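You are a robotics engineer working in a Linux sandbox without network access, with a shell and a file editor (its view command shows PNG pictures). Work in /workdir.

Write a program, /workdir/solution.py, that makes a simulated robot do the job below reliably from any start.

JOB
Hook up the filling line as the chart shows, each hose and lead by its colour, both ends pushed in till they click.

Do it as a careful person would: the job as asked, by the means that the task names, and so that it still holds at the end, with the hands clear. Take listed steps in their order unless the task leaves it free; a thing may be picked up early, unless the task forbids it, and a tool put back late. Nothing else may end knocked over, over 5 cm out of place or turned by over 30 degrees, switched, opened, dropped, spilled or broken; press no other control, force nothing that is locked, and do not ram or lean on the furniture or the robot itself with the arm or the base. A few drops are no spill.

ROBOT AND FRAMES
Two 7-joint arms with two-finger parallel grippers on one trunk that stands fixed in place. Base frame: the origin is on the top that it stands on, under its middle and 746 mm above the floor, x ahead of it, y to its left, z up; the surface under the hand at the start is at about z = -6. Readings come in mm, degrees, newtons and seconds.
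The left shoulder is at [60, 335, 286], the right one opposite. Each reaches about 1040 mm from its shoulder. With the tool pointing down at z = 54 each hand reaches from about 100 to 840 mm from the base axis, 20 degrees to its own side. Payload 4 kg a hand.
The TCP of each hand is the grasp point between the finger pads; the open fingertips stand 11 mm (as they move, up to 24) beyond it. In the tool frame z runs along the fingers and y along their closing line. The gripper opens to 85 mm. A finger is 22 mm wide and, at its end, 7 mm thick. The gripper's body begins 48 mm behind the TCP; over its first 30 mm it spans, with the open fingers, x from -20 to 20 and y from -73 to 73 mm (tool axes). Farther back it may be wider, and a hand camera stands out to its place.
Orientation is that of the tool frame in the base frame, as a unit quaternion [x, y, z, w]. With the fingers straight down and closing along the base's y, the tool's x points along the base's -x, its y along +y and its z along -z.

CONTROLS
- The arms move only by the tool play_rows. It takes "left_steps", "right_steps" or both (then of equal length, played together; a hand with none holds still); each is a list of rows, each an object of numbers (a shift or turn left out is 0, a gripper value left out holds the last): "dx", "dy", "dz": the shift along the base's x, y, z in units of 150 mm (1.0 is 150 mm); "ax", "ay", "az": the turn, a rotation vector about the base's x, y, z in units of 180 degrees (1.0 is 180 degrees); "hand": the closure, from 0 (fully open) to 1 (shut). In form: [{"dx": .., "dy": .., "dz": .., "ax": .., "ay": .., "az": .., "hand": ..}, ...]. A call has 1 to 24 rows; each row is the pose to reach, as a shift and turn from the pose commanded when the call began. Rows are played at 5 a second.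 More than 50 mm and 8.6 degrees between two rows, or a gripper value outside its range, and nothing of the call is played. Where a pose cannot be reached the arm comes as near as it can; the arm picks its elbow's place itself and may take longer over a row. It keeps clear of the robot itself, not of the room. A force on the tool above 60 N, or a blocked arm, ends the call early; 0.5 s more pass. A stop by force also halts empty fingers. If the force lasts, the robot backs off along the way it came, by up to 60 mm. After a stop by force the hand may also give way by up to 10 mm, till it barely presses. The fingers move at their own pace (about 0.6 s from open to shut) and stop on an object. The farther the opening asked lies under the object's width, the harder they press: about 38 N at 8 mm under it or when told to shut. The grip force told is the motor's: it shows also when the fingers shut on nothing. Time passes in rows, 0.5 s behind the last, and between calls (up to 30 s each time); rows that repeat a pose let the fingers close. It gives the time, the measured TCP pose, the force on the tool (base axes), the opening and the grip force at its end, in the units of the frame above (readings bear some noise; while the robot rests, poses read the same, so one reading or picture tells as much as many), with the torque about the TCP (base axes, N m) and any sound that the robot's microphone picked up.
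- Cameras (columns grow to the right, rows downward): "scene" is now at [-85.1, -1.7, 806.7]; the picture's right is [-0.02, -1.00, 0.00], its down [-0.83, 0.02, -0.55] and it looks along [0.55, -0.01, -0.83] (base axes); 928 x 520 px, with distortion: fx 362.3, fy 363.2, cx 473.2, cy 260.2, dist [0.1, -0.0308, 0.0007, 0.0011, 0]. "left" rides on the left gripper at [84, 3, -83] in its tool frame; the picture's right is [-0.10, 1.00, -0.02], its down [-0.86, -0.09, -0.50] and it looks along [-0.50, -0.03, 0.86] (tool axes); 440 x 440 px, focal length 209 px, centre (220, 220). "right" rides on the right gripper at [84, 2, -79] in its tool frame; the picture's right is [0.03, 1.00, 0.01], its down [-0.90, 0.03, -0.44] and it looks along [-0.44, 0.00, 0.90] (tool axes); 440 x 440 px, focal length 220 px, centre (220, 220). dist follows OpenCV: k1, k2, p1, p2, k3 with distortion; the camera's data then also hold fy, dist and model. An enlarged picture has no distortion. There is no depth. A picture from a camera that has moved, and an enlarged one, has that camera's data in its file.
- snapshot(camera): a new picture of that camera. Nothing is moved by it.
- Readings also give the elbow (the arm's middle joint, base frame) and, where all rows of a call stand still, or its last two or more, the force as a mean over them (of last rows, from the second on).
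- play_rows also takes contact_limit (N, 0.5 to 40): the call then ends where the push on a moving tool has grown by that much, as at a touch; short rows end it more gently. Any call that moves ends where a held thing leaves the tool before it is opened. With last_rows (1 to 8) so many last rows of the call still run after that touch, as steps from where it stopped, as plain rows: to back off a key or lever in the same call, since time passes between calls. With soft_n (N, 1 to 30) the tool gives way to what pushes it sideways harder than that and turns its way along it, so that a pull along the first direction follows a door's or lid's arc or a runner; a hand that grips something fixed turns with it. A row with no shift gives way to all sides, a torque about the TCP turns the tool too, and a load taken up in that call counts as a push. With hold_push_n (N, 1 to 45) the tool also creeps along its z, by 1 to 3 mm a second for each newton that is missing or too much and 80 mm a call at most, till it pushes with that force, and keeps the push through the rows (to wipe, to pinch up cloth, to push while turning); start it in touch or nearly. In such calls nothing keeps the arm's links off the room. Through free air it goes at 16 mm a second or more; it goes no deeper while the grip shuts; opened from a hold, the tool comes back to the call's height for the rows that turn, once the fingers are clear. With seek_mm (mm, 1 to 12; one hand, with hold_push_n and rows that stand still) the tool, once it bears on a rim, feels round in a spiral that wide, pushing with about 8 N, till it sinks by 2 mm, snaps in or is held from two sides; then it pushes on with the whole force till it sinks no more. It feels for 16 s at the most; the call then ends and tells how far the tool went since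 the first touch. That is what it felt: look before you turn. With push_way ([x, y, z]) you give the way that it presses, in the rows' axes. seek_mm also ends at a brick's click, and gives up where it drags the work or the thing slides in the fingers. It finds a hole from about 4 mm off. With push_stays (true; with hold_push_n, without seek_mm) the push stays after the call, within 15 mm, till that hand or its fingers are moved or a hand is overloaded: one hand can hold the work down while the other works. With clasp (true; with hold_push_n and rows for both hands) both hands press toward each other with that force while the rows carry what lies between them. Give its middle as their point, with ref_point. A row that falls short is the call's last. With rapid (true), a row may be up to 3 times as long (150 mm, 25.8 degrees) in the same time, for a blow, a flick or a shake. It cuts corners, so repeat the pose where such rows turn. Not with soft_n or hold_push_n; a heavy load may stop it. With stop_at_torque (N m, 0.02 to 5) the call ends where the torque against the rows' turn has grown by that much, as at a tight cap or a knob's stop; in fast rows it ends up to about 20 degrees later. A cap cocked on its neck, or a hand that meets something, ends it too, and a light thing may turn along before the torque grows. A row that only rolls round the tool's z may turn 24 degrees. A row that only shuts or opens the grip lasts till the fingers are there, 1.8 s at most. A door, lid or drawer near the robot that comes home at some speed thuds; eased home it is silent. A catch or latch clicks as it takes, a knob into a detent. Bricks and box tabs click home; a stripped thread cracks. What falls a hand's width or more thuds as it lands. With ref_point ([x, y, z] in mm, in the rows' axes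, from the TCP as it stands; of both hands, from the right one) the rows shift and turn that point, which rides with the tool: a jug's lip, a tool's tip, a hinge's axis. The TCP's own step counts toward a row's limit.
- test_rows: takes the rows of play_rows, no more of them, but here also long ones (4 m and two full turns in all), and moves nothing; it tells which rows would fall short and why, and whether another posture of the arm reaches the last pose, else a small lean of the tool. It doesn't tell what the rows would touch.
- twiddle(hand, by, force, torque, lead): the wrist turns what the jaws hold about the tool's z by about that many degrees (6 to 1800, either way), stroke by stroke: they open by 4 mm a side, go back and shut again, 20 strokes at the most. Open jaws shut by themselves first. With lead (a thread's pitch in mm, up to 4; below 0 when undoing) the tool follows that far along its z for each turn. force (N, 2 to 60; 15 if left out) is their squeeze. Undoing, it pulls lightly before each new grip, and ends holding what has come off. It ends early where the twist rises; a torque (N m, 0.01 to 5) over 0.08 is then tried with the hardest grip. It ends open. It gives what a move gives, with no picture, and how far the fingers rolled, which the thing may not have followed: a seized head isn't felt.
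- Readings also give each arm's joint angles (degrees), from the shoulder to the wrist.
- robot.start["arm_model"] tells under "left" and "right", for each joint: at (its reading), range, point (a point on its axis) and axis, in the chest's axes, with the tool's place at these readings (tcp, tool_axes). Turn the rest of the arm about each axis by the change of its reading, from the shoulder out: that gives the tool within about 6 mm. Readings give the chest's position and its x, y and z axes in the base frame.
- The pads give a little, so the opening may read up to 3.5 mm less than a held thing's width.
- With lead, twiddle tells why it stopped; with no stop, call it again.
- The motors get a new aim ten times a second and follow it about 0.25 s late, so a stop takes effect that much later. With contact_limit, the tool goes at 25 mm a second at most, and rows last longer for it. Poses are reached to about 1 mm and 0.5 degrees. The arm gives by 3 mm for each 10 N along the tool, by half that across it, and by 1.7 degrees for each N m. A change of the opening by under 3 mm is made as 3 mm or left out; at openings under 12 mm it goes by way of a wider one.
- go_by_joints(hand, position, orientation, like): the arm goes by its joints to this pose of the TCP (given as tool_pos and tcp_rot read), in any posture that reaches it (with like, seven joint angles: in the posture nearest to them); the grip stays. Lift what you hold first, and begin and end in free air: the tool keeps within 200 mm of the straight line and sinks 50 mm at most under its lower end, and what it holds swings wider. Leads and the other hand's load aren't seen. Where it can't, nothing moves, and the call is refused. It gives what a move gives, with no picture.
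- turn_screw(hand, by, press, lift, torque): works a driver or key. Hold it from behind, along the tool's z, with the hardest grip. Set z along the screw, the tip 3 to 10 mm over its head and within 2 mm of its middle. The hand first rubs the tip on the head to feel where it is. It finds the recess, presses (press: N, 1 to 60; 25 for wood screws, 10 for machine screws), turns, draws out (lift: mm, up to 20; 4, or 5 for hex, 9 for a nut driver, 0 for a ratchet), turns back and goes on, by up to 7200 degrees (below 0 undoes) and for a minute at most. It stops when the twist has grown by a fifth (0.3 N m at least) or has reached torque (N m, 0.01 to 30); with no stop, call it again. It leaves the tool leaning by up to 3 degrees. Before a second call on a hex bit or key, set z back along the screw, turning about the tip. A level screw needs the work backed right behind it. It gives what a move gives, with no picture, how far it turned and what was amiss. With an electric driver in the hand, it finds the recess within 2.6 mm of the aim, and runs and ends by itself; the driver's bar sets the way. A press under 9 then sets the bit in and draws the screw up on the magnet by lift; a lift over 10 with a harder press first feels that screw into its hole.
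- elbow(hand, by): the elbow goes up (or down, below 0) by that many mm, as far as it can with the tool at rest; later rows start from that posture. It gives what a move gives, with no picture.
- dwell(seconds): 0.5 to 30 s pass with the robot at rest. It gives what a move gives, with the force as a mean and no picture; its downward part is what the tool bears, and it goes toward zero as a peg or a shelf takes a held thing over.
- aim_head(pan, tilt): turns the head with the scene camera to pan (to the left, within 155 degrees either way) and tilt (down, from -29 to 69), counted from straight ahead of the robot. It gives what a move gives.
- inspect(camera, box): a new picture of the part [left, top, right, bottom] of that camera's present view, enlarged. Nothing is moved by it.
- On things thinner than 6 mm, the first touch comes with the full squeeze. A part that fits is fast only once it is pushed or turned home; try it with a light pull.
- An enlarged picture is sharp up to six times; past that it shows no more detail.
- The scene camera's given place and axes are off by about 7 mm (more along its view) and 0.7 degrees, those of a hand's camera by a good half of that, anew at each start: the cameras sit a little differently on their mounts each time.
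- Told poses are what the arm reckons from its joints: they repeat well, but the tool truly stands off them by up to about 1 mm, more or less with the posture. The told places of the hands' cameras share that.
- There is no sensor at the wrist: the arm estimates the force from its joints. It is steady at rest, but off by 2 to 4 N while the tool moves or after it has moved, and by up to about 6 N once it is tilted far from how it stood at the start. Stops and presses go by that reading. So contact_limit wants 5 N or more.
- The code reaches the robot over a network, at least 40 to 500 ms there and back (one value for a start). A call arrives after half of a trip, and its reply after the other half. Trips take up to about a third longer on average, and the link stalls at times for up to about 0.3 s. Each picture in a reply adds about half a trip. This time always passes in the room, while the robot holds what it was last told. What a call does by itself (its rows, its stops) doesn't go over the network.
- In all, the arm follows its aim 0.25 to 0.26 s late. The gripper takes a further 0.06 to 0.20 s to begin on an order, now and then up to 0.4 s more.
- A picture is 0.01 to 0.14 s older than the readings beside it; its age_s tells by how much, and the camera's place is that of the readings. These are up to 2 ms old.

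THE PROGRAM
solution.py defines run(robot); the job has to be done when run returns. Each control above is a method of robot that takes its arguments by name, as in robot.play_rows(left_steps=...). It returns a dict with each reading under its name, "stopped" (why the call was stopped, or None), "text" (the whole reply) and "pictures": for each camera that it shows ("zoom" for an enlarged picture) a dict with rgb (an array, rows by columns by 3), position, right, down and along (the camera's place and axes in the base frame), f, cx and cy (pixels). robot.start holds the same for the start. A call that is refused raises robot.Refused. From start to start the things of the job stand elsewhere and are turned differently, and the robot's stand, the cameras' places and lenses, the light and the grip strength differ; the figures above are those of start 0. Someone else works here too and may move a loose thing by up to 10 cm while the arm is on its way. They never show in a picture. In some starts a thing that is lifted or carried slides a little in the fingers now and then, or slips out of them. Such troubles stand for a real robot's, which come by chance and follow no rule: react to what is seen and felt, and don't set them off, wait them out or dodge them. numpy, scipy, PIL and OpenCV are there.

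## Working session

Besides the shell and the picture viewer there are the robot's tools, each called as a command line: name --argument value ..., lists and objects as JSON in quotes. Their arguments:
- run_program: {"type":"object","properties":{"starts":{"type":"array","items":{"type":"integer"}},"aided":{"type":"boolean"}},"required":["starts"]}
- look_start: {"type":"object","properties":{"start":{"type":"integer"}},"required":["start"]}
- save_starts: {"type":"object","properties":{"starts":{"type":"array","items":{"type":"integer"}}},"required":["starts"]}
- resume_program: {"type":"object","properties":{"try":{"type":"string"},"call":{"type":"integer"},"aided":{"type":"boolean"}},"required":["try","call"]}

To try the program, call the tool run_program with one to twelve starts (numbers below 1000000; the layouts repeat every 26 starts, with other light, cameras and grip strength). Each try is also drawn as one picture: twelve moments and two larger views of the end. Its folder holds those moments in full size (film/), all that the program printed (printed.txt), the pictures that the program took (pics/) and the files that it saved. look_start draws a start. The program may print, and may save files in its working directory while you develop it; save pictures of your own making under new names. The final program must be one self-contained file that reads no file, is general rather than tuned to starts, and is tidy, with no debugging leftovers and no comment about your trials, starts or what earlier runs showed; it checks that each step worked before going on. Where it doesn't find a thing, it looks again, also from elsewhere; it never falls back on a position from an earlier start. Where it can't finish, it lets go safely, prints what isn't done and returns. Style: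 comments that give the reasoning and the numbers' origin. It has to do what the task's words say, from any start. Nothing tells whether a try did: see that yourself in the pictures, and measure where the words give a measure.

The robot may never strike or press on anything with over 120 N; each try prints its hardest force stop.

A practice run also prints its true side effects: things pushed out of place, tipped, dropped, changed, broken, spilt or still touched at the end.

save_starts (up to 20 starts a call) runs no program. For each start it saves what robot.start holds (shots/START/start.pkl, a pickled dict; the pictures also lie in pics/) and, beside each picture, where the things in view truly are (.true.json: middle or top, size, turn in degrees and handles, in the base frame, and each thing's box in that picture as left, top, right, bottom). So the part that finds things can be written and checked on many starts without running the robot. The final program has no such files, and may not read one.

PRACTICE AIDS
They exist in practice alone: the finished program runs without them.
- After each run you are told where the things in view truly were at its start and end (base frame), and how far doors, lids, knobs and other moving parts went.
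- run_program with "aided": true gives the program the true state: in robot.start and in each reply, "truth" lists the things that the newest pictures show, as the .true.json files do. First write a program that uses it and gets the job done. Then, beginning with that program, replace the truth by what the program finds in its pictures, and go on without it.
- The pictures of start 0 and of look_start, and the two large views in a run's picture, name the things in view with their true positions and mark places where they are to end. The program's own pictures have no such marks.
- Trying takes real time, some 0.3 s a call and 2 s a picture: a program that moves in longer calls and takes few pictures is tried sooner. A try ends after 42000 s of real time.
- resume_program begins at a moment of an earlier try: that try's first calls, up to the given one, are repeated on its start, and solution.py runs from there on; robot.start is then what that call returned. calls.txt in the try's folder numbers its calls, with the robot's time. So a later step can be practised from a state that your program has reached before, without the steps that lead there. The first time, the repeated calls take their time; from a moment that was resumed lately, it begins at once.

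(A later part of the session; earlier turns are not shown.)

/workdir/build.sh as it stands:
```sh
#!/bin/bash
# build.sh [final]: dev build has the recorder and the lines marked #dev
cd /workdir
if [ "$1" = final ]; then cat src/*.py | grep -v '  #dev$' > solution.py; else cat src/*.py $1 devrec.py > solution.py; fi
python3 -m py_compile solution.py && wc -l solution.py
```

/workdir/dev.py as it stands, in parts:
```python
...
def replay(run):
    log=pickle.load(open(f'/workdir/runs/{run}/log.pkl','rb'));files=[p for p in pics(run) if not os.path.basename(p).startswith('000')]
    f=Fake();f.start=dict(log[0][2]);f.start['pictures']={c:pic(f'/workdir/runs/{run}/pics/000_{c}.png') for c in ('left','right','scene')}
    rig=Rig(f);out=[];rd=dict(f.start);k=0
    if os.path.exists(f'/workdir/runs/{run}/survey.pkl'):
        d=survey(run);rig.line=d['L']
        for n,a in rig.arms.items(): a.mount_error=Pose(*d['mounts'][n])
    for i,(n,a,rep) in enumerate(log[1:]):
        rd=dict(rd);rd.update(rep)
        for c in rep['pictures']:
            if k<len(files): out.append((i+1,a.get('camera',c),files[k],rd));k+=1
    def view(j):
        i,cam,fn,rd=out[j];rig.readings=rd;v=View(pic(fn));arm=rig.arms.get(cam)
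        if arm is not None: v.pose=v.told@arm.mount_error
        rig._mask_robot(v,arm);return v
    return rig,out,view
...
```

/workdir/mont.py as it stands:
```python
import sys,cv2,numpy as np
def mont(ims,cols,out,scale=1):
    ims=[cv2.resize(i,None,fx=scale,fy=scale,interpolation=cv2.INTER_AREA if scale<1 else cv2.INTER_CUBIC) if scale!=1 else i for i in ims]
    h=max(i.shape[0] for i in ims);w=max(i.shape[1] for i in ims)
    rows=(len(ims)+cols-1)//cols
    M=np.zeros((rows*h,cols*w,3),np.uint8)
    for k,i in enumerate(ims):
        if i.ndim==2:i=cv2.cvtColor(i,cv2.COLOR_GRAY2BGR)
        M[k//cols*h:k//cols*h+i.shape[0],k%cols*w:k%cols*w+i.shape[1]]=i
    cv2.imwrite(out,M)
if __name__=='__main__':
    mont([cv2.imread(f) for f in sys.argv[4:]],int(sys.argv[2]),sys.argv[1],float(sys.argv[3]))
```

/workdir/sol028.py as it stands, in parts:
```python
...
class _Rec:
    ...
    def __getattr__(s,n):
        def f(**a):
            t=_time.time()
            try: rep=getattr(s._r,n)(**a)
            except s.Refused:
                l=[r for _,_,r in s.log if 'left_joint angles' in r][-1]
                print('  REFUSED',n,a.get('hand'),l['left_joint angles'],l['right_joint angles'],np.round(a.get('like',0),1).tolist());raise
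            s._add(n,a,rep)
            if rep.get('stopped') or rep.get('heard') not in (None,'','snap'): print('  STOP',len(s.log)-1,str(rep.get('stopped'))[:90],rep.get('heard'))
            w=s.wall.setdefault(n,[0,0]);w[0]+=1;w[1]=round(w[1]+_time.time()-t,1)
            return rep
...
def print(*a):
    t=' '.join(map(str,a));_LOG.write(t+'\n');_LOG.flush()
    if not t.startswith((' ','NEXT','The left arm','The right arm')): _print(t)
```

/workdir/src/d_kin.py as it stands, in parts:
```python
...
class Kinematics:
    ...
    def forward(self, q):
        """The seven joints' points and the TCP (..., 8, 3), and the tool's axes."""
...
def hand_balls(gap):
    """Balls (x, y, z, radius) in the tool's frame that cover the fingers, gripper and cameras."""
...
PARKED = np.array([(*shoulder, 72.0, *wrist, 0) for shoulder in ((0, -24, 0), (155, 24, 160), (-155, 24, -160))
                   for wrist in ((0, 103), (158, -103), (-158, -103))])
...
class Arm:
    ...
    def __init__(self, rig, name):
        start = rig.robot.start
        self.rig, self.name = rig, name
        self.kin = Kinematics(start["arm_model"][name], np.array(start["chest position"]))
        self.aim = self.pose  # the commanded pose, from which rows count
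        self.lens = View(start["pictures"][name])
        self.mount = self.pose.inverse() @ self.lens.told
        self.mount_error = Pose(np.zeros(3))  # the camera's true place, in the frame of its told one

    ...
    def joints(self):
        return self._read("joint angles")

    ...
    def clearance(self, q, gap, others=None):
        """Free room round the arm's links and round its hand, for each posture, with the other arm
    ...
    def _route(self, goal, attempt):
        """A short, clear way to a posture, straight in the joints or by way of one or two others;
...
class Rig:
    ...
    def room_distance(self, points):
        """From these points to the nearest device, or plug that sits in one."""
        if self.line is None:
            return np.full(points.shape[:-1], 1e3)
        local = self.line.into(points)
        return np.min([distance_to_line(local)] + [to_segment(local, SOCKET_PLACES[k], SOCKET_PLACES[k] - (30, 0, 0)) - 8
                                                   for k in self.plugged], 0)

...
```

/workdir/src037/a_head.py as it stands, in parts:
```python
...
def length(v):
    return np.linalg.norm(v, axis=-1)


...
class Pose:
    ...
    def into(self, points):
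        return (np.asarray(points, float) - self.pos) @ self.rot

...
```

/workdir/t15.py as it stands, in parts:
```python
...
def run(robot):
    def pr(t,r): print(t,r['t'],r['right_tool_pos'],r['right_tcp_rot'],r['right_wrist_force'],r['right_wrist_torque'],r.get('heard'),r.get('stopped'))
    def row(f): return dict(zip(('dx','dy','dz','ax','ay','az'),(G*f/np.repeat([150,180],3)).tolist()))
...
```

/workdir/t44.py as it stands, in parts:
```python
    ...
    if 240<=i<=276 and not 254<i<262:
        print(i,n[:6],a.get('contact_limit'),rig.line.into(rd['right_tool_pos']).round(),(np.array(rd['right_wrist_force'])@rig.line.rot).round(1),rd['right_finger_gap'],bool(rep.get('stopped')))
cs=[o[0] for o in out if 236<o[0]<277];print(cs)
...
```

resume_program --try "037_start5056" --call 267

```text
start 5056: the program ran to its end; ended at 485 s after 7 calls; force stops 0; side effects: none; picture: runs/039_start5056/film.png
truly, at the start (base frame, mm): red hose middle [382.0, 65.0, -2.0]; red coupler middle [322.0, 167.0, 1.0], turned -149.0 degrees; red coupler middle [418.0, -49.0, 1.0], turned 11.0 degrees; yellow hose middle [347.0, 104.0, 2.0]; yellow coupler middle [356.0, 218.0, 1.0], turned 178.0 degrees; yellow coupler middle [351.0, -11.0, 1.0], turned 1.0 degrees; blue hose middle [178.0, -39.0, -3.0]; blue coupler middle [215.0, 138.0, 1.0], turned -1.0 degrees; blue coupler middle [136.0, -214.0, 1.0], turned 145.0 degrees; green hose middle [303.0, -540.0, -3.0]; green coupler middle [357.0, -369.0, 1.0], turned 172.0 degrees; green coupler middle [215.0, -695.0, 1.0], turned -32.0 degrees; white lead middle [391.0, -229.0, -4.0]; white plug middle [268.0, -93.0, 0.0], turned -107.0 degrees; white plug middle [429.0, -409.0, 0.0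], turned -16.0 degrees; black lead middle [276.0, -298.0, -4.0]
truly, at the end (base frame, mm): red hose middle [382.0, 65.0, -2.0]; red coupler middle [322.0, 167.0, 1.0], turned -149.0 degrees; red coupler middle [418.0, -49.0, 1.0], turned 11.0 degrees; yellow hose middle [347.0, 104.0, 2.0]; yellow coupler middle [356.0, 218.0, 1.0], turned 178.0 degrees; yellow coupler middle [351.0, -11.0, 1.0], turned 1.0 degrees; blue hose middle [178.0, -39.0, -3.0]; blue coupler middle [215.0, 138.0, 1.0], turned -1.0 degrees; blue coupler middle [136.0, -214.0, 1.0], turned 145.0 degrees; green hose middle [393.0, -284.0, 24.0]; green coupler middle [475.0, -186.0, 39.0], turned 75.0 degrees; green coupler middle [471.0, -396.0, 39.0], turned -87.0 degrees; white lead middle [388.0, -344.0, 25.0]; white plug middle [475.0, -236.0, 39.0], turned 89.0 degrees; white plug middle [472.0, -466.0, 39.0], turned -92.0 degrees; black lead middle [400.0, -404.0, 37.0]
```

```bash
cd /workdir && cat runs/039_start5056/log.txt; rm -f v/a.png; python3 -c "
import cv2
im=cv2.imread('runs/039_start5056/final.png');cv2.imwrite('v/a.png',cv2.resize(im,None,fx=700/im.shape[1],fy=700/im.shape[1],interpolation=3))"; ./build.sh; for r in 037_start5024 037_start3020 037_start5030; do echo == $r; grep -B7 "Trying" runs/$r/log.txt | grep "TOW\|HOOK\|Trying\|took\|STOP" | sed 's/ the force on the tool changed by as much.*//' | cut -c1-140; done
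```

```text
  rise right [ -21. -591.   66.] [-49.   1. 100.]
 wall 16 {'snapshot': [3, 2.6], 'play_rows': [1, 9.5], 'go_by_joints': [2, 3.1], 'inspect': [1, 0.9]}
2008 solution.py
== 037_start5024
  HOOK left NOZZLES A swing 77 at [-228. -445.    8.] h-77 lean 10 roll 0 endroll -15 open 22 slide 6 cost 16.3 to [-120. -475.]
  STOP 166 stopped in row 2 (left hand):
Trying again, since a finger came down on something beside the blue cord.
  HOOK right BATTERY POWER swing 55 at [-101. -545.    7.] h-55 lean 10 roll 0 endroll 0 open 20 slide 8 cost 6.6 to [-120. -665.]
  took right gap 14.4 grip 48.7 off [0.2  0.59 0.24]
  STOP 397 stopped in row 7 (right hand):
Trying again, since the black cord caught, or its plug slipped out, on the way.
  HOOK right BATTERY POWER swing 9 at [-110. -572.    7.] h-9 lean 10 roll 0 endroll 0 open 20 slide 38 cost 9.2 to [ -70. -665.]
  took right gap 14.4 grip 49.1 off [0.68 0.5  0.27]
  STOP 453 stopped in row 7 (right hand):
Trying again, since the black cord caught, or its plug slipped out, on the way.
== 037_start3020
  HOOK left URN OUT swing -106 at [-175.   49.    8.] h106 lean 30 roll 0 endroll 15 open 22 slide -38 cost 18.6 to [-70.  -0.]
Trying again, since a finger came down on something beside the red cord.
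  HOOK left URN OUT swing -110 at [-175.   43.    8.] h110 lean 30 roll 0 endroll 15 open 22 slide -44 cost 19.4 to [-70.  -0.]
  STOP 98 stopped in row 2 (left hand):
Trying again, since a finger came down on something beside the red cord.
Trying again, since no hand can get at the red plug.
Trying again, since no hand can get at the red plug.
  HOOK left URN OUT swing -110 at [-175.   43.    8.] h110 lean 30 roll -8 endroll 15 open 22 slide 30 cost 28.8 to [-70.  -0.]
Trying again, since the fingers did not get beside the red plug.
== 037_start5030
Trying again, since the black plug is not where it was seen.
  TOW right r 2 at [ -59. -433.    2.] h-57 lean 35 roll 0 endroll 0 open 22 slide 0 cost 12.5 to [-136. -304.] []
  STOP 244 stopped in row 2 (right hand):
  STOP 245 stopped in row 1 (right hand):
Trying again, since a finger came down on something beside the white cord.
Trying again, since no hand can get at the white plug.
```

View /workdir/v/a.png

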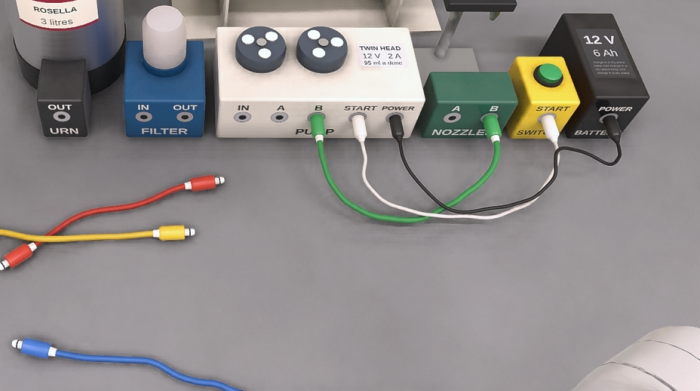

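```bash
cd /workdir && ./build.sh && rm -rf src040 && cp -r src src040
```

```text
2008 solution.py
```

run_program --starts '[6007,6009,6011,6013,6015,6021,6023,6025,6018,6016,6012,6010]'

```text
start 6007: the program ran to its end; ended at 946 s after 499 calls; force stops 0; side effects: none; picture: runs/040_start6007/film.png
truly, at the start (base frame, mm): red hose middle [303.0, 121.0, 0.0]; red coupler middle [258.0, 232.0, 4.0], turned -161.0 degrees; red coupler middle [362.0, 18.0, 4.0], turned 37.0 degrees; yellow hose middle [287.0, 128.0, 3.0]; yellow coupler middle [349.0, 225.0, 4.0], turned 149.0 degrees; yellow coupler middle [232.0, 27.0, 4.0], turned -29.0 degrees; blue hose middle [139.0, 83.0, 0.0]; blue coupler middle [161.0, 262.0, 4.0], turned 167.0 degrees; blue coupler middle [117.0, -96.0, 4.0], turned -6.0 degrees; green hose middle [216.0, -384.0, 0.0]; green coupler middle [201.0, -204.0, 4.0], turned -172.0 degrees; green coupler middle [206.0, -562.0, 4.0], turned 172.0 degrees; white lead middle [311.0, -321.0, -2.0]; white plug middle [324.0, -132.0, 2.0], turned -17.0 degrees; white plug middle [378.0, -496.0, 2.0], turned -147.0 degrees; black lead middle [277.0, -324.0, -2.0]
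truly, at the end (base frame, mm): red hose middle [354.0, 139.0, 36.0]; red coupler middle [419.0, 195.0, 42.0], turned -97.0 degrees; red coupler middle [418.0, 95.0, 41.0], turned 93.0 degrees; yellow hose middle [355.0, 0.0, 36.0]; yellow coupler middle [417.0, 45.0, 41.0], turned -91.0 degrees; yellow coupler middle [417.0, -25.0, 41.0], turned -91.0 degrees; blue hose middle [333.0, -180.0, 32.0]; blue coupler middle [416.0, -70.0, 42.0], turned -104.0 degrees; blue coupler middle [414.0, -280.0, 41.0], turned 175.0 degrees; green hose middle [334.0, -214.0, 28.0]; green coupler middle [416.0, -115.0, 41.0], turned -18.0 degrees; green coupler middle [414.0, -325.0, 41.0], turned 92.0 degrees; white lead middle [329.0, -284.0, 19.0]; white plug middle [416.0, -165.0, 41.0], turned -90.0 degrees; white plug middle [414.0, -395.0, 41.0], turned -94.0 degrees; black lead middle [324.0, -336.0, 19.0]
All twelve ends are home as the chart shows.

start 6009: the program ran to its end; ended at 826 s after 503 calls; force stops 0; side effects: none; picture: runs/040_start6009/film.png
truly, at the start (base frame, mm): red hose middle [393.0, 102.0, -2.0]; red coupler middle [345.0, 212.0, 2.0], turned 21.0 degrees; red coupler middle [444.0, -6.0, 2.0], turned 24.0 degrees; yellow hose middle [263.0, 70.0, -2.0]; yellow coupler middle [268.0, 184.0, 2.0], turned -3.0 degrees; yellow coupler middle [260.0, -43.0, 2.0], turned -177.0 degrees; blue hose middle [180.0, -69.0, -2.0]; blue coupler middle [92.0, 73.0, 2.0], turned -130.0 degrees; blue coupler middle [178.0, -242.0, 2.0], turned -19.0 degrees; green hose middle [205.0, -365.0, -2.0]; green coupler middle [268.0, -203.0, 2.0], turned -32.0 degrees; white lead middle [456.0, -356.0, -4.0]; white plug middle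 [493.0, -170.0, 0.0], turned 157.0 degrees; white plug middle [503.0, -537.0, 0.0], turned 17.0 degrees; black lead middle [381.0, -353.0, -4.0]; black plug middle [313.0, -160.0, 1.0], turned -139.0 degrees
truly, at the end (base frame, mm): red hose middle [417.0, 83.0, 37.0]; red coupler middle [473.0, 148.0, 40.0], turned -97.0 degrees; red coupler middle [486.0, 48.0, 39.0], turned 91.0 degrees; yellow hose middle [432.0, -34.0, 34.0]; yellow coupler middle [492.0, -1.0, 39.0], turned -83.0 degrees; yellow coupler middle [500.0, -71.0, 39.0], turned -86.0 degrees; blue hose middle [437.0, -235.0, 31.0]; blue coupler middle [505.0, -116.0, 39.0], turned 97.0 degrees; blue coupler middle [530.0, -324.0, 39.0], turned 97.0 degrees; green hose middle [441.0, -269.0, 28.0]; green coupler middle [511.0, -161.0, 39.0], turned -79.0 degrees; green coupler middle [535.0, -369.0, 40.0], turned -77.0 degrees; white lead middle [446.0, -337.0, 16.0]; white plug middle [517.0, -210.0, 39.0], turned 96.0 degrees; white plug middle [545.0, -438.0, 39.0], turned -75.0 degrees; black lead middle [448.0, -390.0, 18.0]
All twelve ends are home as the chart shows.

start 6011: the program ran to its end; ended at 1046 s after 566 calls; force stops 0; side effects: none; picture: runs/040_start6011/film.png
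truly, at the start (base frame, mm): red hose middle [442.0, 214.0, 0.0]; red coupler middle [514.0, 310.0, 3.0], turned 139.0 degrees; red coupler middle [381.0, 111.0, 3.0], turned -30.0 degrees; yellow hose middle [299.0, 149.0, 4.0]; yellow coupler middle [363.0, 242.0, 3.0], turned -51.0 degrees; yellow coupler middle [252.0, 44.0, 3.0], turned 169.0 degrees; blue hose middle [294.0, 167.0, -1.0]; blue coupler middle [247.0, 341.0, 3.0], turned 18.0 degrees; blue coupler middle [343.0, -6.0, 3.0], turned 16.0 degrees; green hose middle [196.0, -286.0, -1.0]; green coupler middle [195.0, -107.0, 3.0], turned 176.0 degrees; green coupler middle [231.0, -462.0, 3.0], turned -161.0 degrees; white lead middle [437.0, -243.0, -2.0]; white plug middle [412.0, -53.0, 2.0], turned 2.0 degrees; white plug middle [411.0, -435.0, 2.0], turned 157.0 degrees; black lead middle [347.0, -289.0, -2.0]
truly, at the end (base frame, mm): red hose middle [436.0, 146.0, 36.0]; red coupler middle [505.0, 195.0, 41.0], turned 49.0 degrees; red coupler middle [496.0, 95.0, 41.0], turned -91.0 degrees; yellow hose middle [425.0, 24.0, 37.0]; yellow coupler middle [491.0, 46.0, 41.0], turned -95.0 degrees; yellow coupler middle [484.0, -24.0, 41.0], turned -95.0 degrees; blue hose middle [388.0, -171.0, 32.0]; blue coupler middle [480.0, -69.0, 41.0], turned -98.0 degrees; blue coupler middle [460.0, -278.0, 41.0], turned -100.0 degrees; green hose middle [385.0, -205.0, 28.0]; green coupler middle [476.0, -114.0, 41.0], turned 71.0 degrees; green coupler middle [456.0, -323.0, 41.0], turned 85.0 degrees; white lead middle [375.0, -278.0, 19.0]; white plug middle [472.0, -164.0, 41.0], turned -94.0 degrees; white plug middle [450.0, -392.0, 41.0], turned -96.0 degrees; black lead middle [367.0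, -324.0, 20.0]
Trying again, since the fingers did not get beside the yellow plug.
Trying again, since the fingers did not get beside the yellow plug.
All twelve ends are home as the chart shows.

start 6013: the program ran to its end; ended at 390 s after 204 calls; force stops 0; side effects: none; picture: runs/040_start6013/film.png
truly, at the start (base frame, mm): red hose middle [319.0, 266.0, 3.0]; red coupler middle [287.0, 381.0, 7.0], turned 12.0 degrees; red coupler middle [347.0, 149.0, 7.0], turned -167.0 degrees; yellow hose middle [240.0, 202.0, 3.0]; yellow coupler middle [209.0, 313.0, 7.0], turned -162.0 degrees; yellow coupler middle [278.0, 93.0, 7.0], turned 21.0 degrees; blue hose middle [182.0, 69.0, 3.0]; blue coupler middle [94.0, 219.0, 7.0], turned -139.0 degrees; blue coupler middle [223.0, -104.0, 7.0], turned 8.0 degrees; green hose middle [152.0, -209.0, 3.0]; green coupler middle [67.0, -50.0, 7.0], turned -150.0 degrees; green coupler middle [216.0, -375.0, 7.0], turned 16.0 degrees; white lead middle [285.0, -264.0, 1.0]; white plug middle [296.0, -70.0, 5.0], turned 163.0 degrees; white plug middle [271.0, -452.0, 6.0], turned -38.0 degrees; black lead middle [204.0, -247.0, 1.0]
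truly, at the end (base frame, mm): red hose middle [325.0, 202.0, 42.0]; red coupler middle [389.0, 259.0, 45.0], turned -97.0 degrees; red coupler middle [389.0, 159.0, 45.0], turned -80.0 degrees; yellow coupler middle [289.0, 57.0, 7.0], turned 21.0 degrees; blue hose middle [182.0, 69.0, 3.0]; blue coupler middle [94.0, 219.0, 7.0], turned -139.0 degrees; blue coupler middle [223.0, -104.0, 7.0], turned 8.0 degrees; green hose middle [152.0, -209.0, 3.0]; green coupler middle [67.0, -50.0, 7.0], turned -150.0 degrees; green coupler middle [216.0, -375.0, 7.0], turned 16.0 degrees; white lead middle [304.0, -222.0, 23.0]; white plug middle [389.0, -101.0, 44.0], turned 89.0 degrees; white plug middle [390.0, -331.0, 44.0], turned -88.0 degrees; black lead middle [204.0, -247.0, 1.0]; black plug middle [183.0, -45.0, 6.0], turned -170.0 degrees; black plug middle [147.0, -435.0, 6.0], turned -32.0 degrees
arm finds no clear way.
Trying again, since the left arm finds no clear way.
Trying again, since the left arm finds no clear way.
Trying again, since the left arm finds no clear way.
Trying again, since the left arm finds no clear way.
Trying again, since the left arm finds no clear way.
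Trying again, since the left arm finds no clear way.
Trying again, since the left arm finds no clear way.
Trying again, since the left arm finds no clear way.
Trying again, since the left arm finds no clear way.
Trying again, since the left arm finds no clear way.
Trying again, since the left arm finds no clear way.
Trying again, since the left arm finds no clear way.
Trying again, since the left arm finds no clear way.
Trying again, since the left arm finds no clear way.
Trying again, since the left arm finds no clear way.
Trying again, since the left arm finds no clear way.
Trying again, since the left arm finds no clear way.
Trying again, since the left arm finds no clear way.
Trying again, since the left arm finds no clear way.
Trying again, since the left arm finds no clear way.
Trying again, since the left arm finds no clear way.
Trying again, since the left arm finds no clear way.
Trying again, since the left arm finds no clear way.
Trying again, since the left arm finds no clear way.
Trying again, since the left arm finds no clear way.
Trying again, since the left arm finds no clear way.
Trying again, since the left arm finds no clear way.
Trying again, since the left arm finds no clear way.
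Trying again, since the left arm finds no clear way.
Trying again, since the left arm finds no clear way.
Trying again, since the left arm finds no clear way.
Trying again, since the left arm finds no clear way.
Trying again, since the left arm finds no clear way.
Trying again, since the left arm finds no clear way.
Trying again, since the left arm finds no clear way.
Trying again, since the left arm finds no clear way.
Trying again, since the left arm finds no clear way.
Trying again, since the left arm finds no clear way.
Trying again, since the left arm finds no clear way.
Trying again, since the left arm finds no clear way.
Trying again, since the left arm finds no clear way.
Trying again, since the left arm finds no clear way.
Trying again, since the left arm finds no clear way.
Trying again, since the left arm finds no clear way.
Stopped, since the left arm finds no clear way.
Not done: FILTER OUT, PUMP IN, PUMP A, PUMP B, PUMP POWER, NOZZLES A, NOZZLES B, BATTERY POWER.

start 6015: the program ran to its end; ended at 1049 s after 589 calls; force stops 0; side effects: none; picture: runs/040_start6015/film.png
truly, at the start (base frame, mm): red hose middle [461.0, 101.0, -4.0]; red coupler middle [458.0, 220.0, 0.0], turned 2.0 degrees; red coupler middle [441.0, -17.0, 0.0], turned 164.0 degrees; yellow hose middle [353.0, 184.0, -3.0]; yellow coupler middle [372.0, 296.0, 0.0], turned 168.0 degrees; yellow coupler middle [353.0, 69.0, 0.0], turned 5.0 degrees; blue hose middle [216.0, 61.0, -4.0]; blue coupler middle [273.0, 229.0, 0.0], turned -32.0 degrees; blue coupler middle [221.0, -113.0, 0.0], turned -167.0 degrees; green hose middle [205.0, -357.0, -4.0]; green coupler middle [268.0, -200.0, 0.0], turned -38.0 degrees; green coupler middle [233.0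, -527.0, 0.0], turned -150.0 degrees; white lead middle [425.0, -266.0, -5.0]; white plug middle [469.0, -88.0, -1.0], turned 24.0 degrees; white plug middle [388.0, -445.0, -1.0], turned -158.0 degrees; black lead middle [349.0, -230.0, -6.0]
truly, at the end (base frame, mm): red hose middle [424.0, 146.0, 34.0]; red coupler middle [487.0, 202.0, 38.0], turned 129.0 degrees; red coupler middle [488.0, 102.0, 38.0], turned 91.0 degrees; yellow hose middle [424.0, 24.0, 33.0]; yellow coupler middle [488.0, 53.0, 38.0], turned 52.0 degrees; yellow coupler middle [488.0, -18.0, 38.0], turned -90.0 degrees; blue hose middle [407.0, -174.0, 25.0]; blue coupler middle [488.0, -63.0, 38.0], turned -89.0 degrees; blue coupler middle [489.0, -272.0, 38.0], turned -94.0 degrees; green hose middle [407.0, -208.0, 28.0]; green coupler middle [488.0, -108.0, 38.0], turned -88.0 degrees; green coupler middle [489.0, -317.0, 38.0], turned 90.0 degrees; white lead middle [405.0, -270.0, 15.0]; white plug middle [490.0, -158.0, 38.0], turned -88.0 degrees; white plug middle [491.0, -387.0, 38.0], turned -90.0 degrees; black lead middle [402.0, -328.0, 14.0]
Trying again, since a finger came down on something beside the red cord.
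All twelve ends are home as the chart shows.

start 6021: the program ran to its end; ended at 991 s after 575 calls; force stops 0; side effects: none; picture: runs/040_start6021/film.png
truly, at the start (base frame, mm): red hose middle [467.0, 159.0, 0.0]; red coupler middle [465.0, 279.0, 3.0], turned 4.0 degrees; red coupler middle [454.0, 40.0, 3.0], turned 168.0 degrees; yellow hose middle [418.0, 205.0, 0.0]; yellow coupler middle [424.0, 319.0, 3.0], turned 173.0 degrees; yellow coupler middle [420.0, 91.0, 3.0], turned 1.0 degrees; blue hose middle [269.0, 187.0, -1.0]; blue coupler middle [304.0, 364.0, 3.0], turned -14.0 degrees; blue coupler middle [232.0, 11.0, 3.0], turned -5.0 degrees; green hose middle [193.0, -269.0, -1.0]; green coupler middle [193.0, -92.0, 3.0], turned -171.0 degrees; white lead middle [268.0, -120.0, -2.0]; white plug middle [346.0, 58.0, 2.0], turned 154.0 degrees; white plug middle [239.0, -308.0, 2.0], turned 4.0 degrees; black lead middle [285.0, -222.0, -3.0]; black plug middle [346.0, -23.0, 2.0], turned 166.0 degrees
truly, at the end (base frame, mm): red hose middle [443.0, 197.0, 38.0]; red coupler middle [512.0, 248.0, 41.0], turned -99.0 degrees; red coupler middle [503.0, 148.0, 41.0], turned 87.0 degrees; yellow hose middle [432.0, 76.0, 36.0]; yellow coupler middle [499.0, 98.0, 41.0], turned -95.0 degrees; yellow coupler middle [492.0, 28.0, 41.0], turned 88.0 degrees; blue hose middle [397.0, -119.0, 28.0]; blue coupler middle [488.0, -16.0, 41.0], turned -96.0 degrees; blue coupler middle [469.0, -225.0, 41.0], turned 93.0 degrees; green hose middle [393.0, -153.0, 32.0]; green coupler middle [484.0, -61.0, 41.0], turned 85.0 degrees; green coupler middle [465.0, -270.0, 41.0], turned 46.0 degrees; white lead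 middle [383.0, -222.0, 24.0]; white plug middle [480.0, -111.0, 41.0], turned 85.0 degrees; white plug middle [459.0, -340.0, 41.0], turned 85.0 degrees; black lead middle [377.0, -273.0, 16.0]
Trying again, since the right arm was stopped: stopped (right hand): the arm was blocked (hand on something outside); the commanded pose is now the measured one.
Trying again, since the right arm was stopped: stopped (right hand): the held thing left the tool; the commanded pose is now the measured one.
Trying again, since the right arm was stopped: stopped (right hand): the arm was blocked (hand on something outside); the commanded pose is now the measured one.
Trying again, since the right arm was stopped: stopped (right hand): the held thing left the tool; the commanded pose is now the measured one.
Trying again, since the right arm was stopped: stopped (right hand): the arm was blocked (hand on something outside); the commanded pose is now the measured one.
Trying again, since the right arm was stopped: stopped (right hand): the held thing left the tool; the commanded pose is now the measured one.
All twelve ends are home as the chart shows.

start 6023: the program ran to its end; ended at 909 s after 537 calls; force stops 0; side effects: none; picture: runs/040_start6023/film.png
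truly, at the start (base frame, mm): red hose middle [444.0, 107.0, 3.0]; red coupler middle [469.0, 225.0, 7.0], turned -12.0 degrees; red coupler middle [420.0, -11.0, 7.0], turned 167.0 degrees; yellow hose middle [336.0, 150.0, 4.0]; yellow coupler middle [369.0, 260.0, 7.0], turned 165.0 degrees; yellow coupler middle [320.0, 36.0, 7.0], turned -6.0 degrees; blue hose middle [266.0, 223.0, 3.0]; blue coupler middle [328.0, 391.0, 7.0], turned -24.0 degrees; blue coupler middle [245.0, 48.0, 7.0], turned -177.0 degrees; green hose middle [299.0, -438.0, 3.0]; green coupler middle [361.0, -275.0, 7.0], turned -33.0 degrees; green coupler middle [292.0, -616.0, 7.0], turned -173.0 degrees; white lead middle [426.0, -216.0, 3.0]; white plug middle [465.0, -23.0, 6.0], turned 169.0 degrees; white plug middle [393.0, -408.0, 6.0], turned -9.0 degrees; black lead middle [432.0, -321.0, 4.0]
truly, at the end (base frame, mm): red hose middle [443.0, 132.0, 40.0]; red coupler middle [511.0, 181.0, 45.0], turned 86.0 degrees; red coupler middle [502.0, 81.0, 45.0], turned -91.0 degrees; yellow hose middle [432.0, 10.0, 39.0]; yellow coupler middle [498.0, 32.0, 45.0], turned -86.0 degrees; yellow coupler middle [492.0, -38.0, 45.0], turned -107.0 degrees; blue hose middle [396.0, -186.0, 35.0]; blue coupler middle [488.0, -83.0, 45.0], turned -95.0 degrees; blue coupler middle [470.0, -292.0, 45.0], turned -105.0 degrees; green hose middle [395.0, -220.0, 28.0]; green coupler middle [484.0, -128.0, 45.0], turned -92.0 degrees; green coupler middle [466.0, -337.0, 45.0], turned -97.0 degrees; white lead middle [383.0, -290.0, 27.0]; white plug middle [481.0, -178.0, 45.0], turned -94.0 degrees; white plug middle [460.0, -407.0, 45.0], turned 86.0 degrees; black lead middle [376.0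, -338.0, 28.0]
All twelve ends are home as the chart shows.

start 6025: the program ran to its end; ended at 939 s after 517 calls; force stops 0; side effects: none; picture: runs/040_start6025/film.png
truly, at the start (base frame, mm): red hose middle [412.0, 128.0, 4.0]; red coupler middle [374.0, 241.0, 7.0], turned -160.0 degrees; red coupler middle [446.0, 13.0, 7.0], turned 13.0 degrees; yellow hose middle [270.0, 146.0, 4.0]; yellow coupler middle [278.0, 260.0, 7.0], turned -3.0 degrees; yellow coupler middle [262.0, 31.0, 7.0], turned 164.0 degrees; blue hose middle [202.0, -62.0, 3.0]; blue coupler middle [161.0, 106.0, 7.0], turned -155.0 degrees; blue coupler middle [168.0, -234.0, 7.0], turned -26.0 degrees; green hose middle [287.0, -420.0, 3.0]; green coupler middle [332.0, -247.0, 7.0], turned -18.0 degrees; green coupler middle [265.0, -598.0, 7.0], turned 177.0 degrees; white lead middle [413.0, -347.0, 2.0]; white plug middle [426.0, -159.0, 6.0], turned -161.0 degrees; white plug middle [442.0, -524.0, 6.0], turned 32.0 degrees; black lead middle [261.0, -265.0, 2.0]
truly, at the end (base frame, mm): red hose middle [389.0, 123.0, 39.0]; red coupler middle [447.0, 185.0, 45.0], turned 91.0 degrees; red coupler middle [457.0, 86.0, 45.0], turned -83.0 degrees; yellow hose middle [402.0, 1.0, 40.0]; yellow coupler middle [462.0, 36.0, 45.0], turned -85.0 degrees; yellow coupler middle [470.0, -34.0, 45.0], turned -85.0 degrees; blue hose middle [404.0, -196.0, 35.0]; blue coupler middle [474.0, -78.0, 45.0], turned 98.0 degrees; blue coupler middle [496.0, -287.0, 45.0], turned 96.0 degrees; green hose middle [409.0, -231.0, 30.0]; green coupler middle [479.0, -123.0, 45.0], turned -79.0 degrees; green coupler middle [501.0, -332.0, 45.0], turned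 96.0 degrees; white lead middle [412.0, -298.0, 24.0]; white plug middle [485.0, -173.0, 45.0], turned 95.0 degrees; white plug middle [509.0, -402.0, 45.0], turned -81.0 degrees; black lead middle [412.0, -351.0, 28.0]
All twelve ends are home as the chart shows.

start 6018: the program ran to its end; ended at 934 s after 523 calls; force stops 0; side effects: none; picture: runs/040_start6018/film.png
truly, at the start (base frame, mm): red hose middle [382.0, 65.0, -2.0]; red coupler middle [322.0, 167.0, 1.0], turned -149.0 degrees; red coupler middle [418.0, -49.0, 1.0], turned 11.0 degrees; yellow hose middle [347.0, 104.0, 2.0]; yellow coupler middle [356.0, 218.0, 1.0], turned 178.0 degrees; yellow coupler middle [351.0, -11.0, 1.0], turned 1.0 degrees; blue hose middle [178.0, -39.0, -3.0]; blue coupler middle [215.0, 138.0, 1.0], turned -1.0 degrees; blue coupler middle [136.0, -214.0, 1.0], turned 145.0 degrees; green hose middle [303.0, -540.0, -3.0]; green coupler middle [357.0, -369.0, 1.0], turned 172.0 degrees; green coupler middle [215.0, -695.0, 1.0], turned -32.0 degrees; white lead middle [391.0, -229.0, -4.0]; white plug middle [268.0, -93.0, 0.0], turned -107.0 degrees; white plug middle [429.0, -409.0, 0.0], turned -16.0 degrees; black lead middle [276.0, -298.0, -4.0]
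truly, at the end (base frame, mm): red hose middle [415.0, 67.0, 33.0]; red coupler middle [480.0, 123.0, 39.0], turned -91.0 degrees; red coupler middle [478.0, 24.0, 39.0], turned 102.0 degrees; yellow hose middle [419.0, -63.0, 21.0]; yellow coupler middle [478.0, -26.0, 39.0], turned -91.0 degrees; yellow coupler middle [477.0, -96.0, 39.0], turned -91.0 degrees; blue hose middle [393.0, -250.0, 28.0]; blue coupler middle [476.0, -141.0, 39.0], turned 89.0 degrees; blue coupler middle [473.0, -351.0, 39.0], turned 89.0 degrees; green hose middle [394.0, -284.0, 21.0]; green coupler middle [475.0, -186.0, 39.0], turned 63.0 degrees; green coupler middle [471.0, -396.0, 39.0], turned -87.0 degrees; white lead middle [389.0, -346.0, 18.0]; white plug middle [475.0, -236.0, 39.0], turned -87.0 degrees; white plug middle [472.0, -466.0, 39.0], turned 90.0 degrees; black lead middle [381.0, -406.0, 19.0]
All twelve ends are home as the chart shows.

start 6016: the program ran to its end; ended at 1002 s after 561 calls; force stops 0; side effects: none; picture: runs/040_start6016/film.png
truly, at the start (base frame, mm): red hose middle [864.0, -134.0, 0.0]; red coupler middle [979.0, -159.0, 3.0], turned 83.0 degrees; red coupler middle [753.0, -87.0, 3.0], turned -119.0 degrees; yellow hose middle [673.0, 127.0, 0.0]; yellow coupler middle [788.0, 125.0, 3.0], turned 90.0 degrees; yellow coupler middle [558.0, 131.0, 3.0], turned -92.0 degrees; blue hose middle [840.0, 61.0, -1.0]; blue coupler middle [983.0, -41.0, 3.0], turned -139.0 degrees; blue coupler middle [671.0, 91.0, 3.0], turned 96.0 degrees; green hose middle [293.0, 78.0, -1.0]; green coupler middle [460.0, 72.0, 3.0], turned 111.0 degrees; green coupler middle [178.0, 189.0, 3.0], turned -156.0 degrees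; white lead middle [483.0, -63.0, -2.0]; white plug middle [659.0, -100.0, 2.0], turned -134.0 degrees; white plug middle [315.0, -141.0, 2.0], turned 127.0 degrees; black lead middle [361.0, -57.0, -2.0]
truly, at the end (base frame, mm): red hose middle [809.0, -117.0, 33.0]; red coupler middle [862.0, -182.0, 41.0], turned -2.0 degrees; red coupler middle [762.0, -180.0, 41.0], turned 177.0 degrees; yellow hose middle [684.0, -114.0, 36.0]; yellow coupler middle [712.0, -179.0, 41.0], turned -2.0 degrees; yellow coupler middle [642.0, -177.0, 41.0], turned -2.0 degrees; blue hose middle [488.0, -92.0, 28.0]; blue coupler middle [597.0, -176.0, 41.0], turned -179.0 degrees; blue coupler middle [387.0, -172.0, 41.0], turned 176.0 degrees; green hose middle [453.0, -91.0, 31.0]; green coupler middle [552.0, -175.0, 41.0], turned -2.0 degrees; green coupler middle [342.0, -171.0, 41.0], turned -2.0 degrees; white lead middle [383.0, -86.0, 19.0]; white plug middle [502.0, -175.0, 41.0], turned 179.0 degrees; white plug middle [272.0, -169.0, 41.0], turned 177.0 degrees; black lead middle [334.0, -81.0, 20.0]
All twelve ends are home as the chart shows.

start 6012: the program ran to its end; ended at 1185 s after 597 calls; force stops 0; side effects: none; picture: runs/040_start6012/film.png
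truly, at the start (base frame, mm): red hose middle [445.0, 46.0, 5.0]; red coupler middle [457.0, 164.0, 8.0], turned -3.0 degrees; red coupler middle [416.0, -71.0, 8.0], turned 161.0 degrees; yellow hose middle [239.0, 90.0, 5.0]; yellow coupler middle [295.0, 190.0, 8.0], turned 155.0 degrees; yellow coupler middle [175.0, -5.0, 8.0], turned 144.0 degrees; blue hose middle [335.0, 121.0, 4.0]; blue coupler middle [348.0, 299.0, 8.0], turned 179.0 degrees; blue coupler middle [302.0, -55.0, 8.0], turned -19.0 degrees; green hose middle [277.0, -434.0, 4.0]; green coupler middle [245.0, -259.0, 8.0], turned -158.0 degrees; green coupler middle [248.0, -607.0, 8.0], turned -21.0 degrees; white lead middle [441.0, -439.0, 3.0]; white plug middle [435.0, -257.0, 7.0], turned -161.0 degrees; white plug middle [339.0, -593.0, 7.0], turned -56.0 degrees; black lead middle [335.0, -202.0, 3.0]
truly, at the end (base frame, mm): red hose middle [414.0, 91.0, 42.0]; red coupler middle [477.0, 148.0, 46.0], turned -91.0 degrees; red coupler middle [479.0, 48.0, 46.0], turned -90.0 degrees; yellow hose middle [416.0, -31.0, 41.0]; yellow coupler middle [480.0, -2.0, 46.0], turned -89.0 degrees; yellow coupler middle [481.0, -72.0, 46.0], turned -94.0 degrees; blue hose middle [404.0, -230.0, 30.0]; blue coupler middle [482.0, -117.0, 46.0], turned 81.0 degrees; blue coupler middle [485.0, -327.0, 46.0], turned 93.0 degrees; green hose middle [402.0, -265.0, 33.0]; green coupler middle [482.0, -162.0, 46.0], turned 91.0 degrees; green coupler middle [486.0, -372.0, 46.0], turned 90.0 degrees; white lead middle [404.0, -337.0, 25.0]; white plug middle [484.0, -212.0, 46.0], turned 91.0 degrees; white plug middle [488.0, -442.0, 46.0], turned -101.0 degrees; black lead middle [399.0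, -376.0, 30.0]
Trying again, since a finger came down on something beside the blue cord.
All twelve ends are home as the chart shows.

start 6010: the program ran to its end; ended at 1032 s after 521 calls; force stops 0; side effects: none; picture: runs/040_start6010/film.png
truly, at the start (base frame, mm): red hose middle [728.0, 4.0, -4.0]; red coupler middle [828.0, 69.0, 0.0], turned 123.0 degrees; red coupler middle [632.0, -65.0, 0.0], turned -60.0 degrees; yellow hose middle [822.0, 94.0, -4.0]; yellow coupler middle [937.0, 101.0, 0.0], turned -90.0 degrees; yellow coupler middle [709.0, 74.0, 0.0], turned -71.0 degrees; blue hose middle [755.0, 238.0, -4.0]; blue coupler middle [924.0, 233.0, 0.0], turned -114.0 degrees; blue coupler middle [633.0, 137.0, 0.0], turned 156.0 degrees; green hose middle [170.0, -18.0, -4.0]; green coupler middle [339.0, 40.0, 0.0], turned 102.0 degrees; green coupler middle [6.0, -91.0, 0.0], turned 114.0 degrees; white lead middle [363.0, -25.0, -6.0]; white plug middle [555.0, -24.0, -2.0], turned -97.0 degrees; white plug middle [194.0, -99.0, -2.0], turned 133.0 degrees; black lead middle [278.0, 114.0, -6.0]
truly, at the end (base frame, mm): red hose middle [766.0, -12.0, 34.0]; red coupler middle [829.0, -69.0, 38.0], turned 8.0 degrees; red coupler middle [730.0, -80.0, 37.0], turned 7.0 degrees; yellow hose middle [645.0, -24.0, 35.0]; yellow coupler middle [680.0, -85.0, 38.0], turned 173.0 degrees; yellow coupler middle [610.0, -93.0, 38.0], turned -177.0 degrees; blue hose middle [446.0, -28.0, 29.0]; blue coupler middle [566.0, -98.0, 38.0], turned -174.0 degrees; blue coupler middle [357.0, -120.0, 38.0], turned -175.0 degrees; green hose middle [414.0, -32.0, 23.0]; green coupler middle [521.0, -102.0, 37.0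], turned -167.0 degrees; green coupler middle [312.0, -125.0, 37.0], turned -175.0 degrees; white lead middle [342.0, -36.0, 16.0]; white plug middle [471.0, -109.0, 37.0], turned -173.0 degrees; white plug middle [243.0, -133.0, 37.0], turned -176.0 degrees; black lead middle [293.0, -36.0, 21.0]
Trying again, since the fingers did not get beside the red plug.
All twelve ends are home as the chart shows.
```

```bash
cd /workdir && grep -v "lying\|disc\|standout\|held \|hole" runs/040_start6013/log.txt | grep -m1 -B14 "no clear way" | cut -c1-230; echo; grep -v "lying\|disc\|standout\|  held \|hole" runs/040_start6021/log.txt | grep -m3 -B7 "Trying" | cut -c1-200
```

```text
  JUDGE URN OUT True
  rise right [-18.  -1.  63.] [-86. -62. 100.]
NEXT white [(16, [-139.0, -719.0], 'right'), (7, [-99.0, -319.0], 'left')] call 129
  HOOK left PUMP START swing -74 at [-101. -317.    7.] h74 lean 10 roll 0 endroll 0 open 26 slide 0 cost 1.9 to [-120. -360.]
  took left gap 14.1 grip 41.5 off [-0.21 -0.1  -0.17]
  push cap 39 [0.1 0.4] -16.4:0 -14.1:-1 -11.8:1 -10.0:4 -7.1:5 -6.6:8 -5.2:11 -4.5:14 -0.9:12! [-0.2  0.6]
  JUDGE PUMP START True
  rise left [ -21. -360.   65.] [-49.  -0. 100.]
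NEXT white [(10, [-142.0, -681.0], 'left')] call 162
  HOOK left SWITCH START swing 99 at [-143. -680.    7.] h-99 lean 20 roll 0 endroll 0 open 26 slide 0 cost 7.5 to [ -70. -590.]
  took left gap 14.4 grip 41.9 off [0.04 0.66 0.17]
  push cap 34 [ 0.  -0.5] -16.6:0 -14.9:1 -12.8:3 -11.9:5 -8.6:3 -8.1:7 -7.8:10 -7.0:11 -6.8:12 -6.4:15 -2.0:14! -1.9:17! -1.8:19! -1.8:22! [0.1 1. ]
  JUDGE SWITCH START True
  rise left [ -25. -589.   67.] [ 0.  0. 25.]
Trying again, since the left arm finds no clear way.

  HOOK right FILTER IN swing 96 at [ -52. -224.    8.] h-96 lean 10 roll 8 endroll 0 open 22 slide 0 cost 7.7 to [-120. -100.]
  took right gap 16.3 grip 44.0 off [0.23 0.49 0.19]
  push cap 33 [-0.6  0.1] -14.8:0 -11.3:-0 -10.3:3 -10.2:6 -9.6:10 -6.8:8 -6.4:13 -5.9:14 -5.5:18 -4.9:20 -3.9:24 -1.4:22! [-0.6  0.5]
  JUDGE FILTER IN True
  rise right [-20. -99.  67.] [-50.   4. 100.]
NEXT red [(7, [-80.0, 26.0], 'right')] call 82
  STOP 85 stopped (right hand): the arm was blocked (hand on something outside); the commanded pose  None
Trying again, since the right arm was stopped: stopped (right hand): the arm was blocked (hand on something outside); the commanded pose is now the measured one.
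  STOP 86 stopped (right hand): the held thing left the tool; the commanded pose is now the measured None
Trying again, since the right arm was stopped: stopped (right hand): the held thing left the tool; the commanded pose is now the measured one.
NEXT red [(17, [-80.0, 26.0], 'right')] call 90
  STOP 93 stopped (right hand): the arm was blocked (hand on something outside); the commanded pose  None
Trying again, since the right arm was stopped: stopped (right hand): the arm was blocked (hand on something outside); the commanded pose is now the measured one.
```

```bash
cd /workdir && cat > t48.py <<'E'
from dev import *
run='040_start6021'
rig,out,view=replay(run)
log=pickle.load(open(f'runs/{run}/log.pkl','rb'))
rd={};arm=rig.arms['right']
def detail(arm,q):
    p,rot=arm.kin.forward(q);balls=hand_balls(24);hand=p[7]+balls[:,:3]@rot.T
    links=np.array([p[a]+s*(p[b]-p[a]) for a,b,sh in ((1,3,(0.4,0.6,0.8,1)),(3,5,(.25,.5,.75,1)),(5,6,(.35,.7))) for s in sh])
    print('    links room',rig.room_distance(links).round(),'hand',(rig.room_distance(hand)-balls[:,3])[:6].round(),'wrist',rig.line.into(p[5]).round(),'elbow',p[3].round(),[c.round() for c in arm.clearance(q[None],24)])
for i,(n,a,rep) in enumerate(log):
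    rd.update(rep);rig.readings=rd
    if 82<=i<=112 and n=='go_by_joints' and a['hand']=='right' and (i<89 or i>104):
        print(i,rig.line.into(rd['right_tool_pos']).round(),rig.line.into(a['position']).round(),(np.array(rd['right_wrist_force'])@rig.line.rot).round(1),rd['right_finger_gap'],bool(rep.get('stopped')),arm.joints.round(),np.round(a['like']))
        if i in(84,85,86): detail(arm,arm.joints)
        if i==85: detail(arm,np.array(a['like']));print(rd['right_wrist_torque'],rd['right_grip_force'],rd['left_joint angles'])
print()
run='040_start6013'
rig,out,view=replay(run);log=pickle.load(open(f'runs/{run}/log.pkl','rb'));rd={}
for n,a,rep in log: rd.update(rep)
rig.readings=rd;arm=rig.arms['left'];print(arm.joints,rig.arms['right'].joints);detail(arm,arm.joints)
E
python3 t48.py
```

```text
83 [  21. -411.  488.] [  21. -411.  488.] [-0.   0.2  0.6] 26.0 False [ 16.  14.   7.  62. 163. -93. -37.] [ 17.  14.   8.  62. 163. -93. -37.]
84 [ 111. -280.  183.] [ 111. -280.  184.] [-0.   0.2  0.8] 26.0 False [ 37.  51.  20.  51. 167. -82. -33.] [ 36.  51.  18.  51. 169. -82. -34.]
    links room [429. 409. 368. 337. 268. 200. 135.  80.  38.  36.] hand [ -6. -11.  63.  95.  51.  58.] wrist [ 115. -259.  493.] elbow [ 328. -137.  547.] [array([-14.]), array([-11.])]
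85 [  46. -137.  162.] [-89.  19. 136.] [ 0.8 -5.9  4.5] 29.6 True [ 63.  59.  32.  48. 177. -76. -22.] [ 69.  59.  27.  46. 160. -70. -20.]
    links room [458. 459. 450. 430. 371. 299. 231. 171. 122.  85.] hand [27. 25. 57. 64. 88. 98.] wrist [-55. -62. 444.] elbow [227. -10. 502.] [array([0.]), array([-17.])]
    links room [470. 476. 477. 461. 392. 326. 266. 214. 175. 150.] hand [ 91.  93. 152. 173. 168. 140.] wrist [-133.  -12.  441.] elbow [194.   8. 498.] [array([-23.]), array([77.])]
[-0.14, -0.16, -0.21] 4.8 [145.9, 25.8, 158.8, 71.8, 153.1, -105.7, -64.1]
86 [  49. -144.  174.] [  27. -356.  465.] [-1.3 -1.7  2.2] 24.8 True [ 62.  57.  31.  48. 176. -77. -22.] [ 32.  17.  16.  60. 167. -90. -22.]
    links room [458. 459. 446. 427. 370. 306. 239. 182. 132.  91.] hand [ 30.  27.  66.  70.  86. 102.] wrist [-46. -74. 460.] elbow [233. -20. 512.] [array([-2.]), array([-6.])]
87 [  23. -360.  471.] [  24. -360.  472.] [-0.5  0.3 -0.1] 27.2 False [ 32.  16.  17.  60. 167. -90. -21.] [ 31.  16.  16.  60. 167. -90. -22.]
88 [-223. -485.  631.] [-222. -485.  632.] [-0.4 -0.5 -0.5] 27.2 False [  -2.  -24.   -0.   72.  157. -104.  -21.] [   0.  -24.    0.   72.  158. -103.  -22.]

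[ 83.7  69.1  50.7  33.9 150.6 -77.8 -61. ] [ 150.3   24.9  159.3   71.9  155.5 -104.2  -48.2]
    links room [357. 375. 398. 432. 400. 360. 319. 282. 261. 208.] hand [ 91. 117. 132. 142. 173. 177.] wrist [-129. -588.  417.] elbow [111. -62. 431.] [array([39.]), array([23.])]
```

```bash
cd /workdir && cat > t49.py <<'E'
from dev import *
run='040_start6013'
rig,out,view=replay(run);log=pickle.load(open(f'runs/{run}/log.pkl','rb'));rd={}
for n,a,rep in log: rd.update(rep)
rig.readings=rd;arm=rig.arms['left'];here=arm.joints
for g in PARKED[np.argsort(length(PARKED-here))][:3]:
    goal=np.append(g[:6],here[6]);t=time.time()
    res=[arm._route(goal,a) for a in range(12)]
    print(goal,round(length(g-here)),[r and len(r) for r in res],round(time.time()-t,1))
    r=[r for r in res if r]
    if r: print(np.round(r[0]))
for q in PARKED[[0,1,3,4,7]]:
    print(q,rig.arms['right'].kin.forward(q)[0][[3,5,7]].round().tolist())
print(rig.arms['right'].kin.forward(rig.arms['right'].joints)[0][[3,5,7]].round().tolist())
print(arm.kin.forward(here)[0][[3,5,7]].round().tolist(),arm.kin.low,arm.kin.high)
E
python3 t49.py
```

```text
[   0.  -24.    0.   72.  158. -103.  -61.] 155 [None, None, None, None, None, None, None, None, 4, None, None, None] 11.8
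[[  84.   69.   51.   34.  151.  -78.  -61.]
 [  64.   75.   72.   21.   72.  -75.  -74.]
 [ -21.  -55.   30.   14.  114. -105.  -14.]
 [   0.  -24.    0.   72.  158. -103.  -61.]]
[ 155.   24.  160.   72.  158. -103.  -61.] 158 [None, None, None, None, None, None, None, None, None, None, None, None] 12.7
[  0. -24.   0.  72.   0. 103. -61.] 281 [None, None, None, None, None, None, 4, None, 4, None, None, None] 16.9
[[ 84.  69.  51.  34. 151. -78. -61.]
 [ 44.  71. -55.  14.  -9. 111. -41.]
 [ 13.  -5.  10.  67.  10.  84. -51.]
 [  0. -24.   0.  72.   0. 103. -61.]]
[  0. -24.   0.  72.   0. 103.   0.] [[-111.0, -335.0, 670.0], [122.0, -329.0, 881.0], [272.0, -329.0, 610.0]]
[   0.  -24.    0.   72.  158. -103.    0.] [[-111.0, -335.0, 670.0], [122.0, -329.0, 881.0], [258.0, -216.0, 626.0]]
[155.  24. 160.  72.   0. 103.   0.] [[-89.0, -241.0, 669.0], [151.0, -233.0, 872.0], [290.0, -288.0, 600.0]]
[ 155.   24.  160.   72.  158. -103.    0.] [[-89.0, -241.0, 669.0], [151.0, -234.0, 872.0], [289.0, -173.0, 601.0]]
[-155.   24. -160.   72.  158. -103.    0.] [[-101.0, -385.0, 671.0], [139.0, -380.0, 875.0], [250.0, -219.0, 636.0]]
[[-87.0, -226.0, 667.0], [151.0, -233.0, 872.0], [289.0, -173.0, 602.0]]
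[[111.0, -62.0, 431.0], [273.0, -331.0, 416.0], [378.0, -331.0, 125.0]] [-175. -126. -175.    2. -175. -117. -175.] [175. 126. 175. 145. 175. 117. 175.]
```

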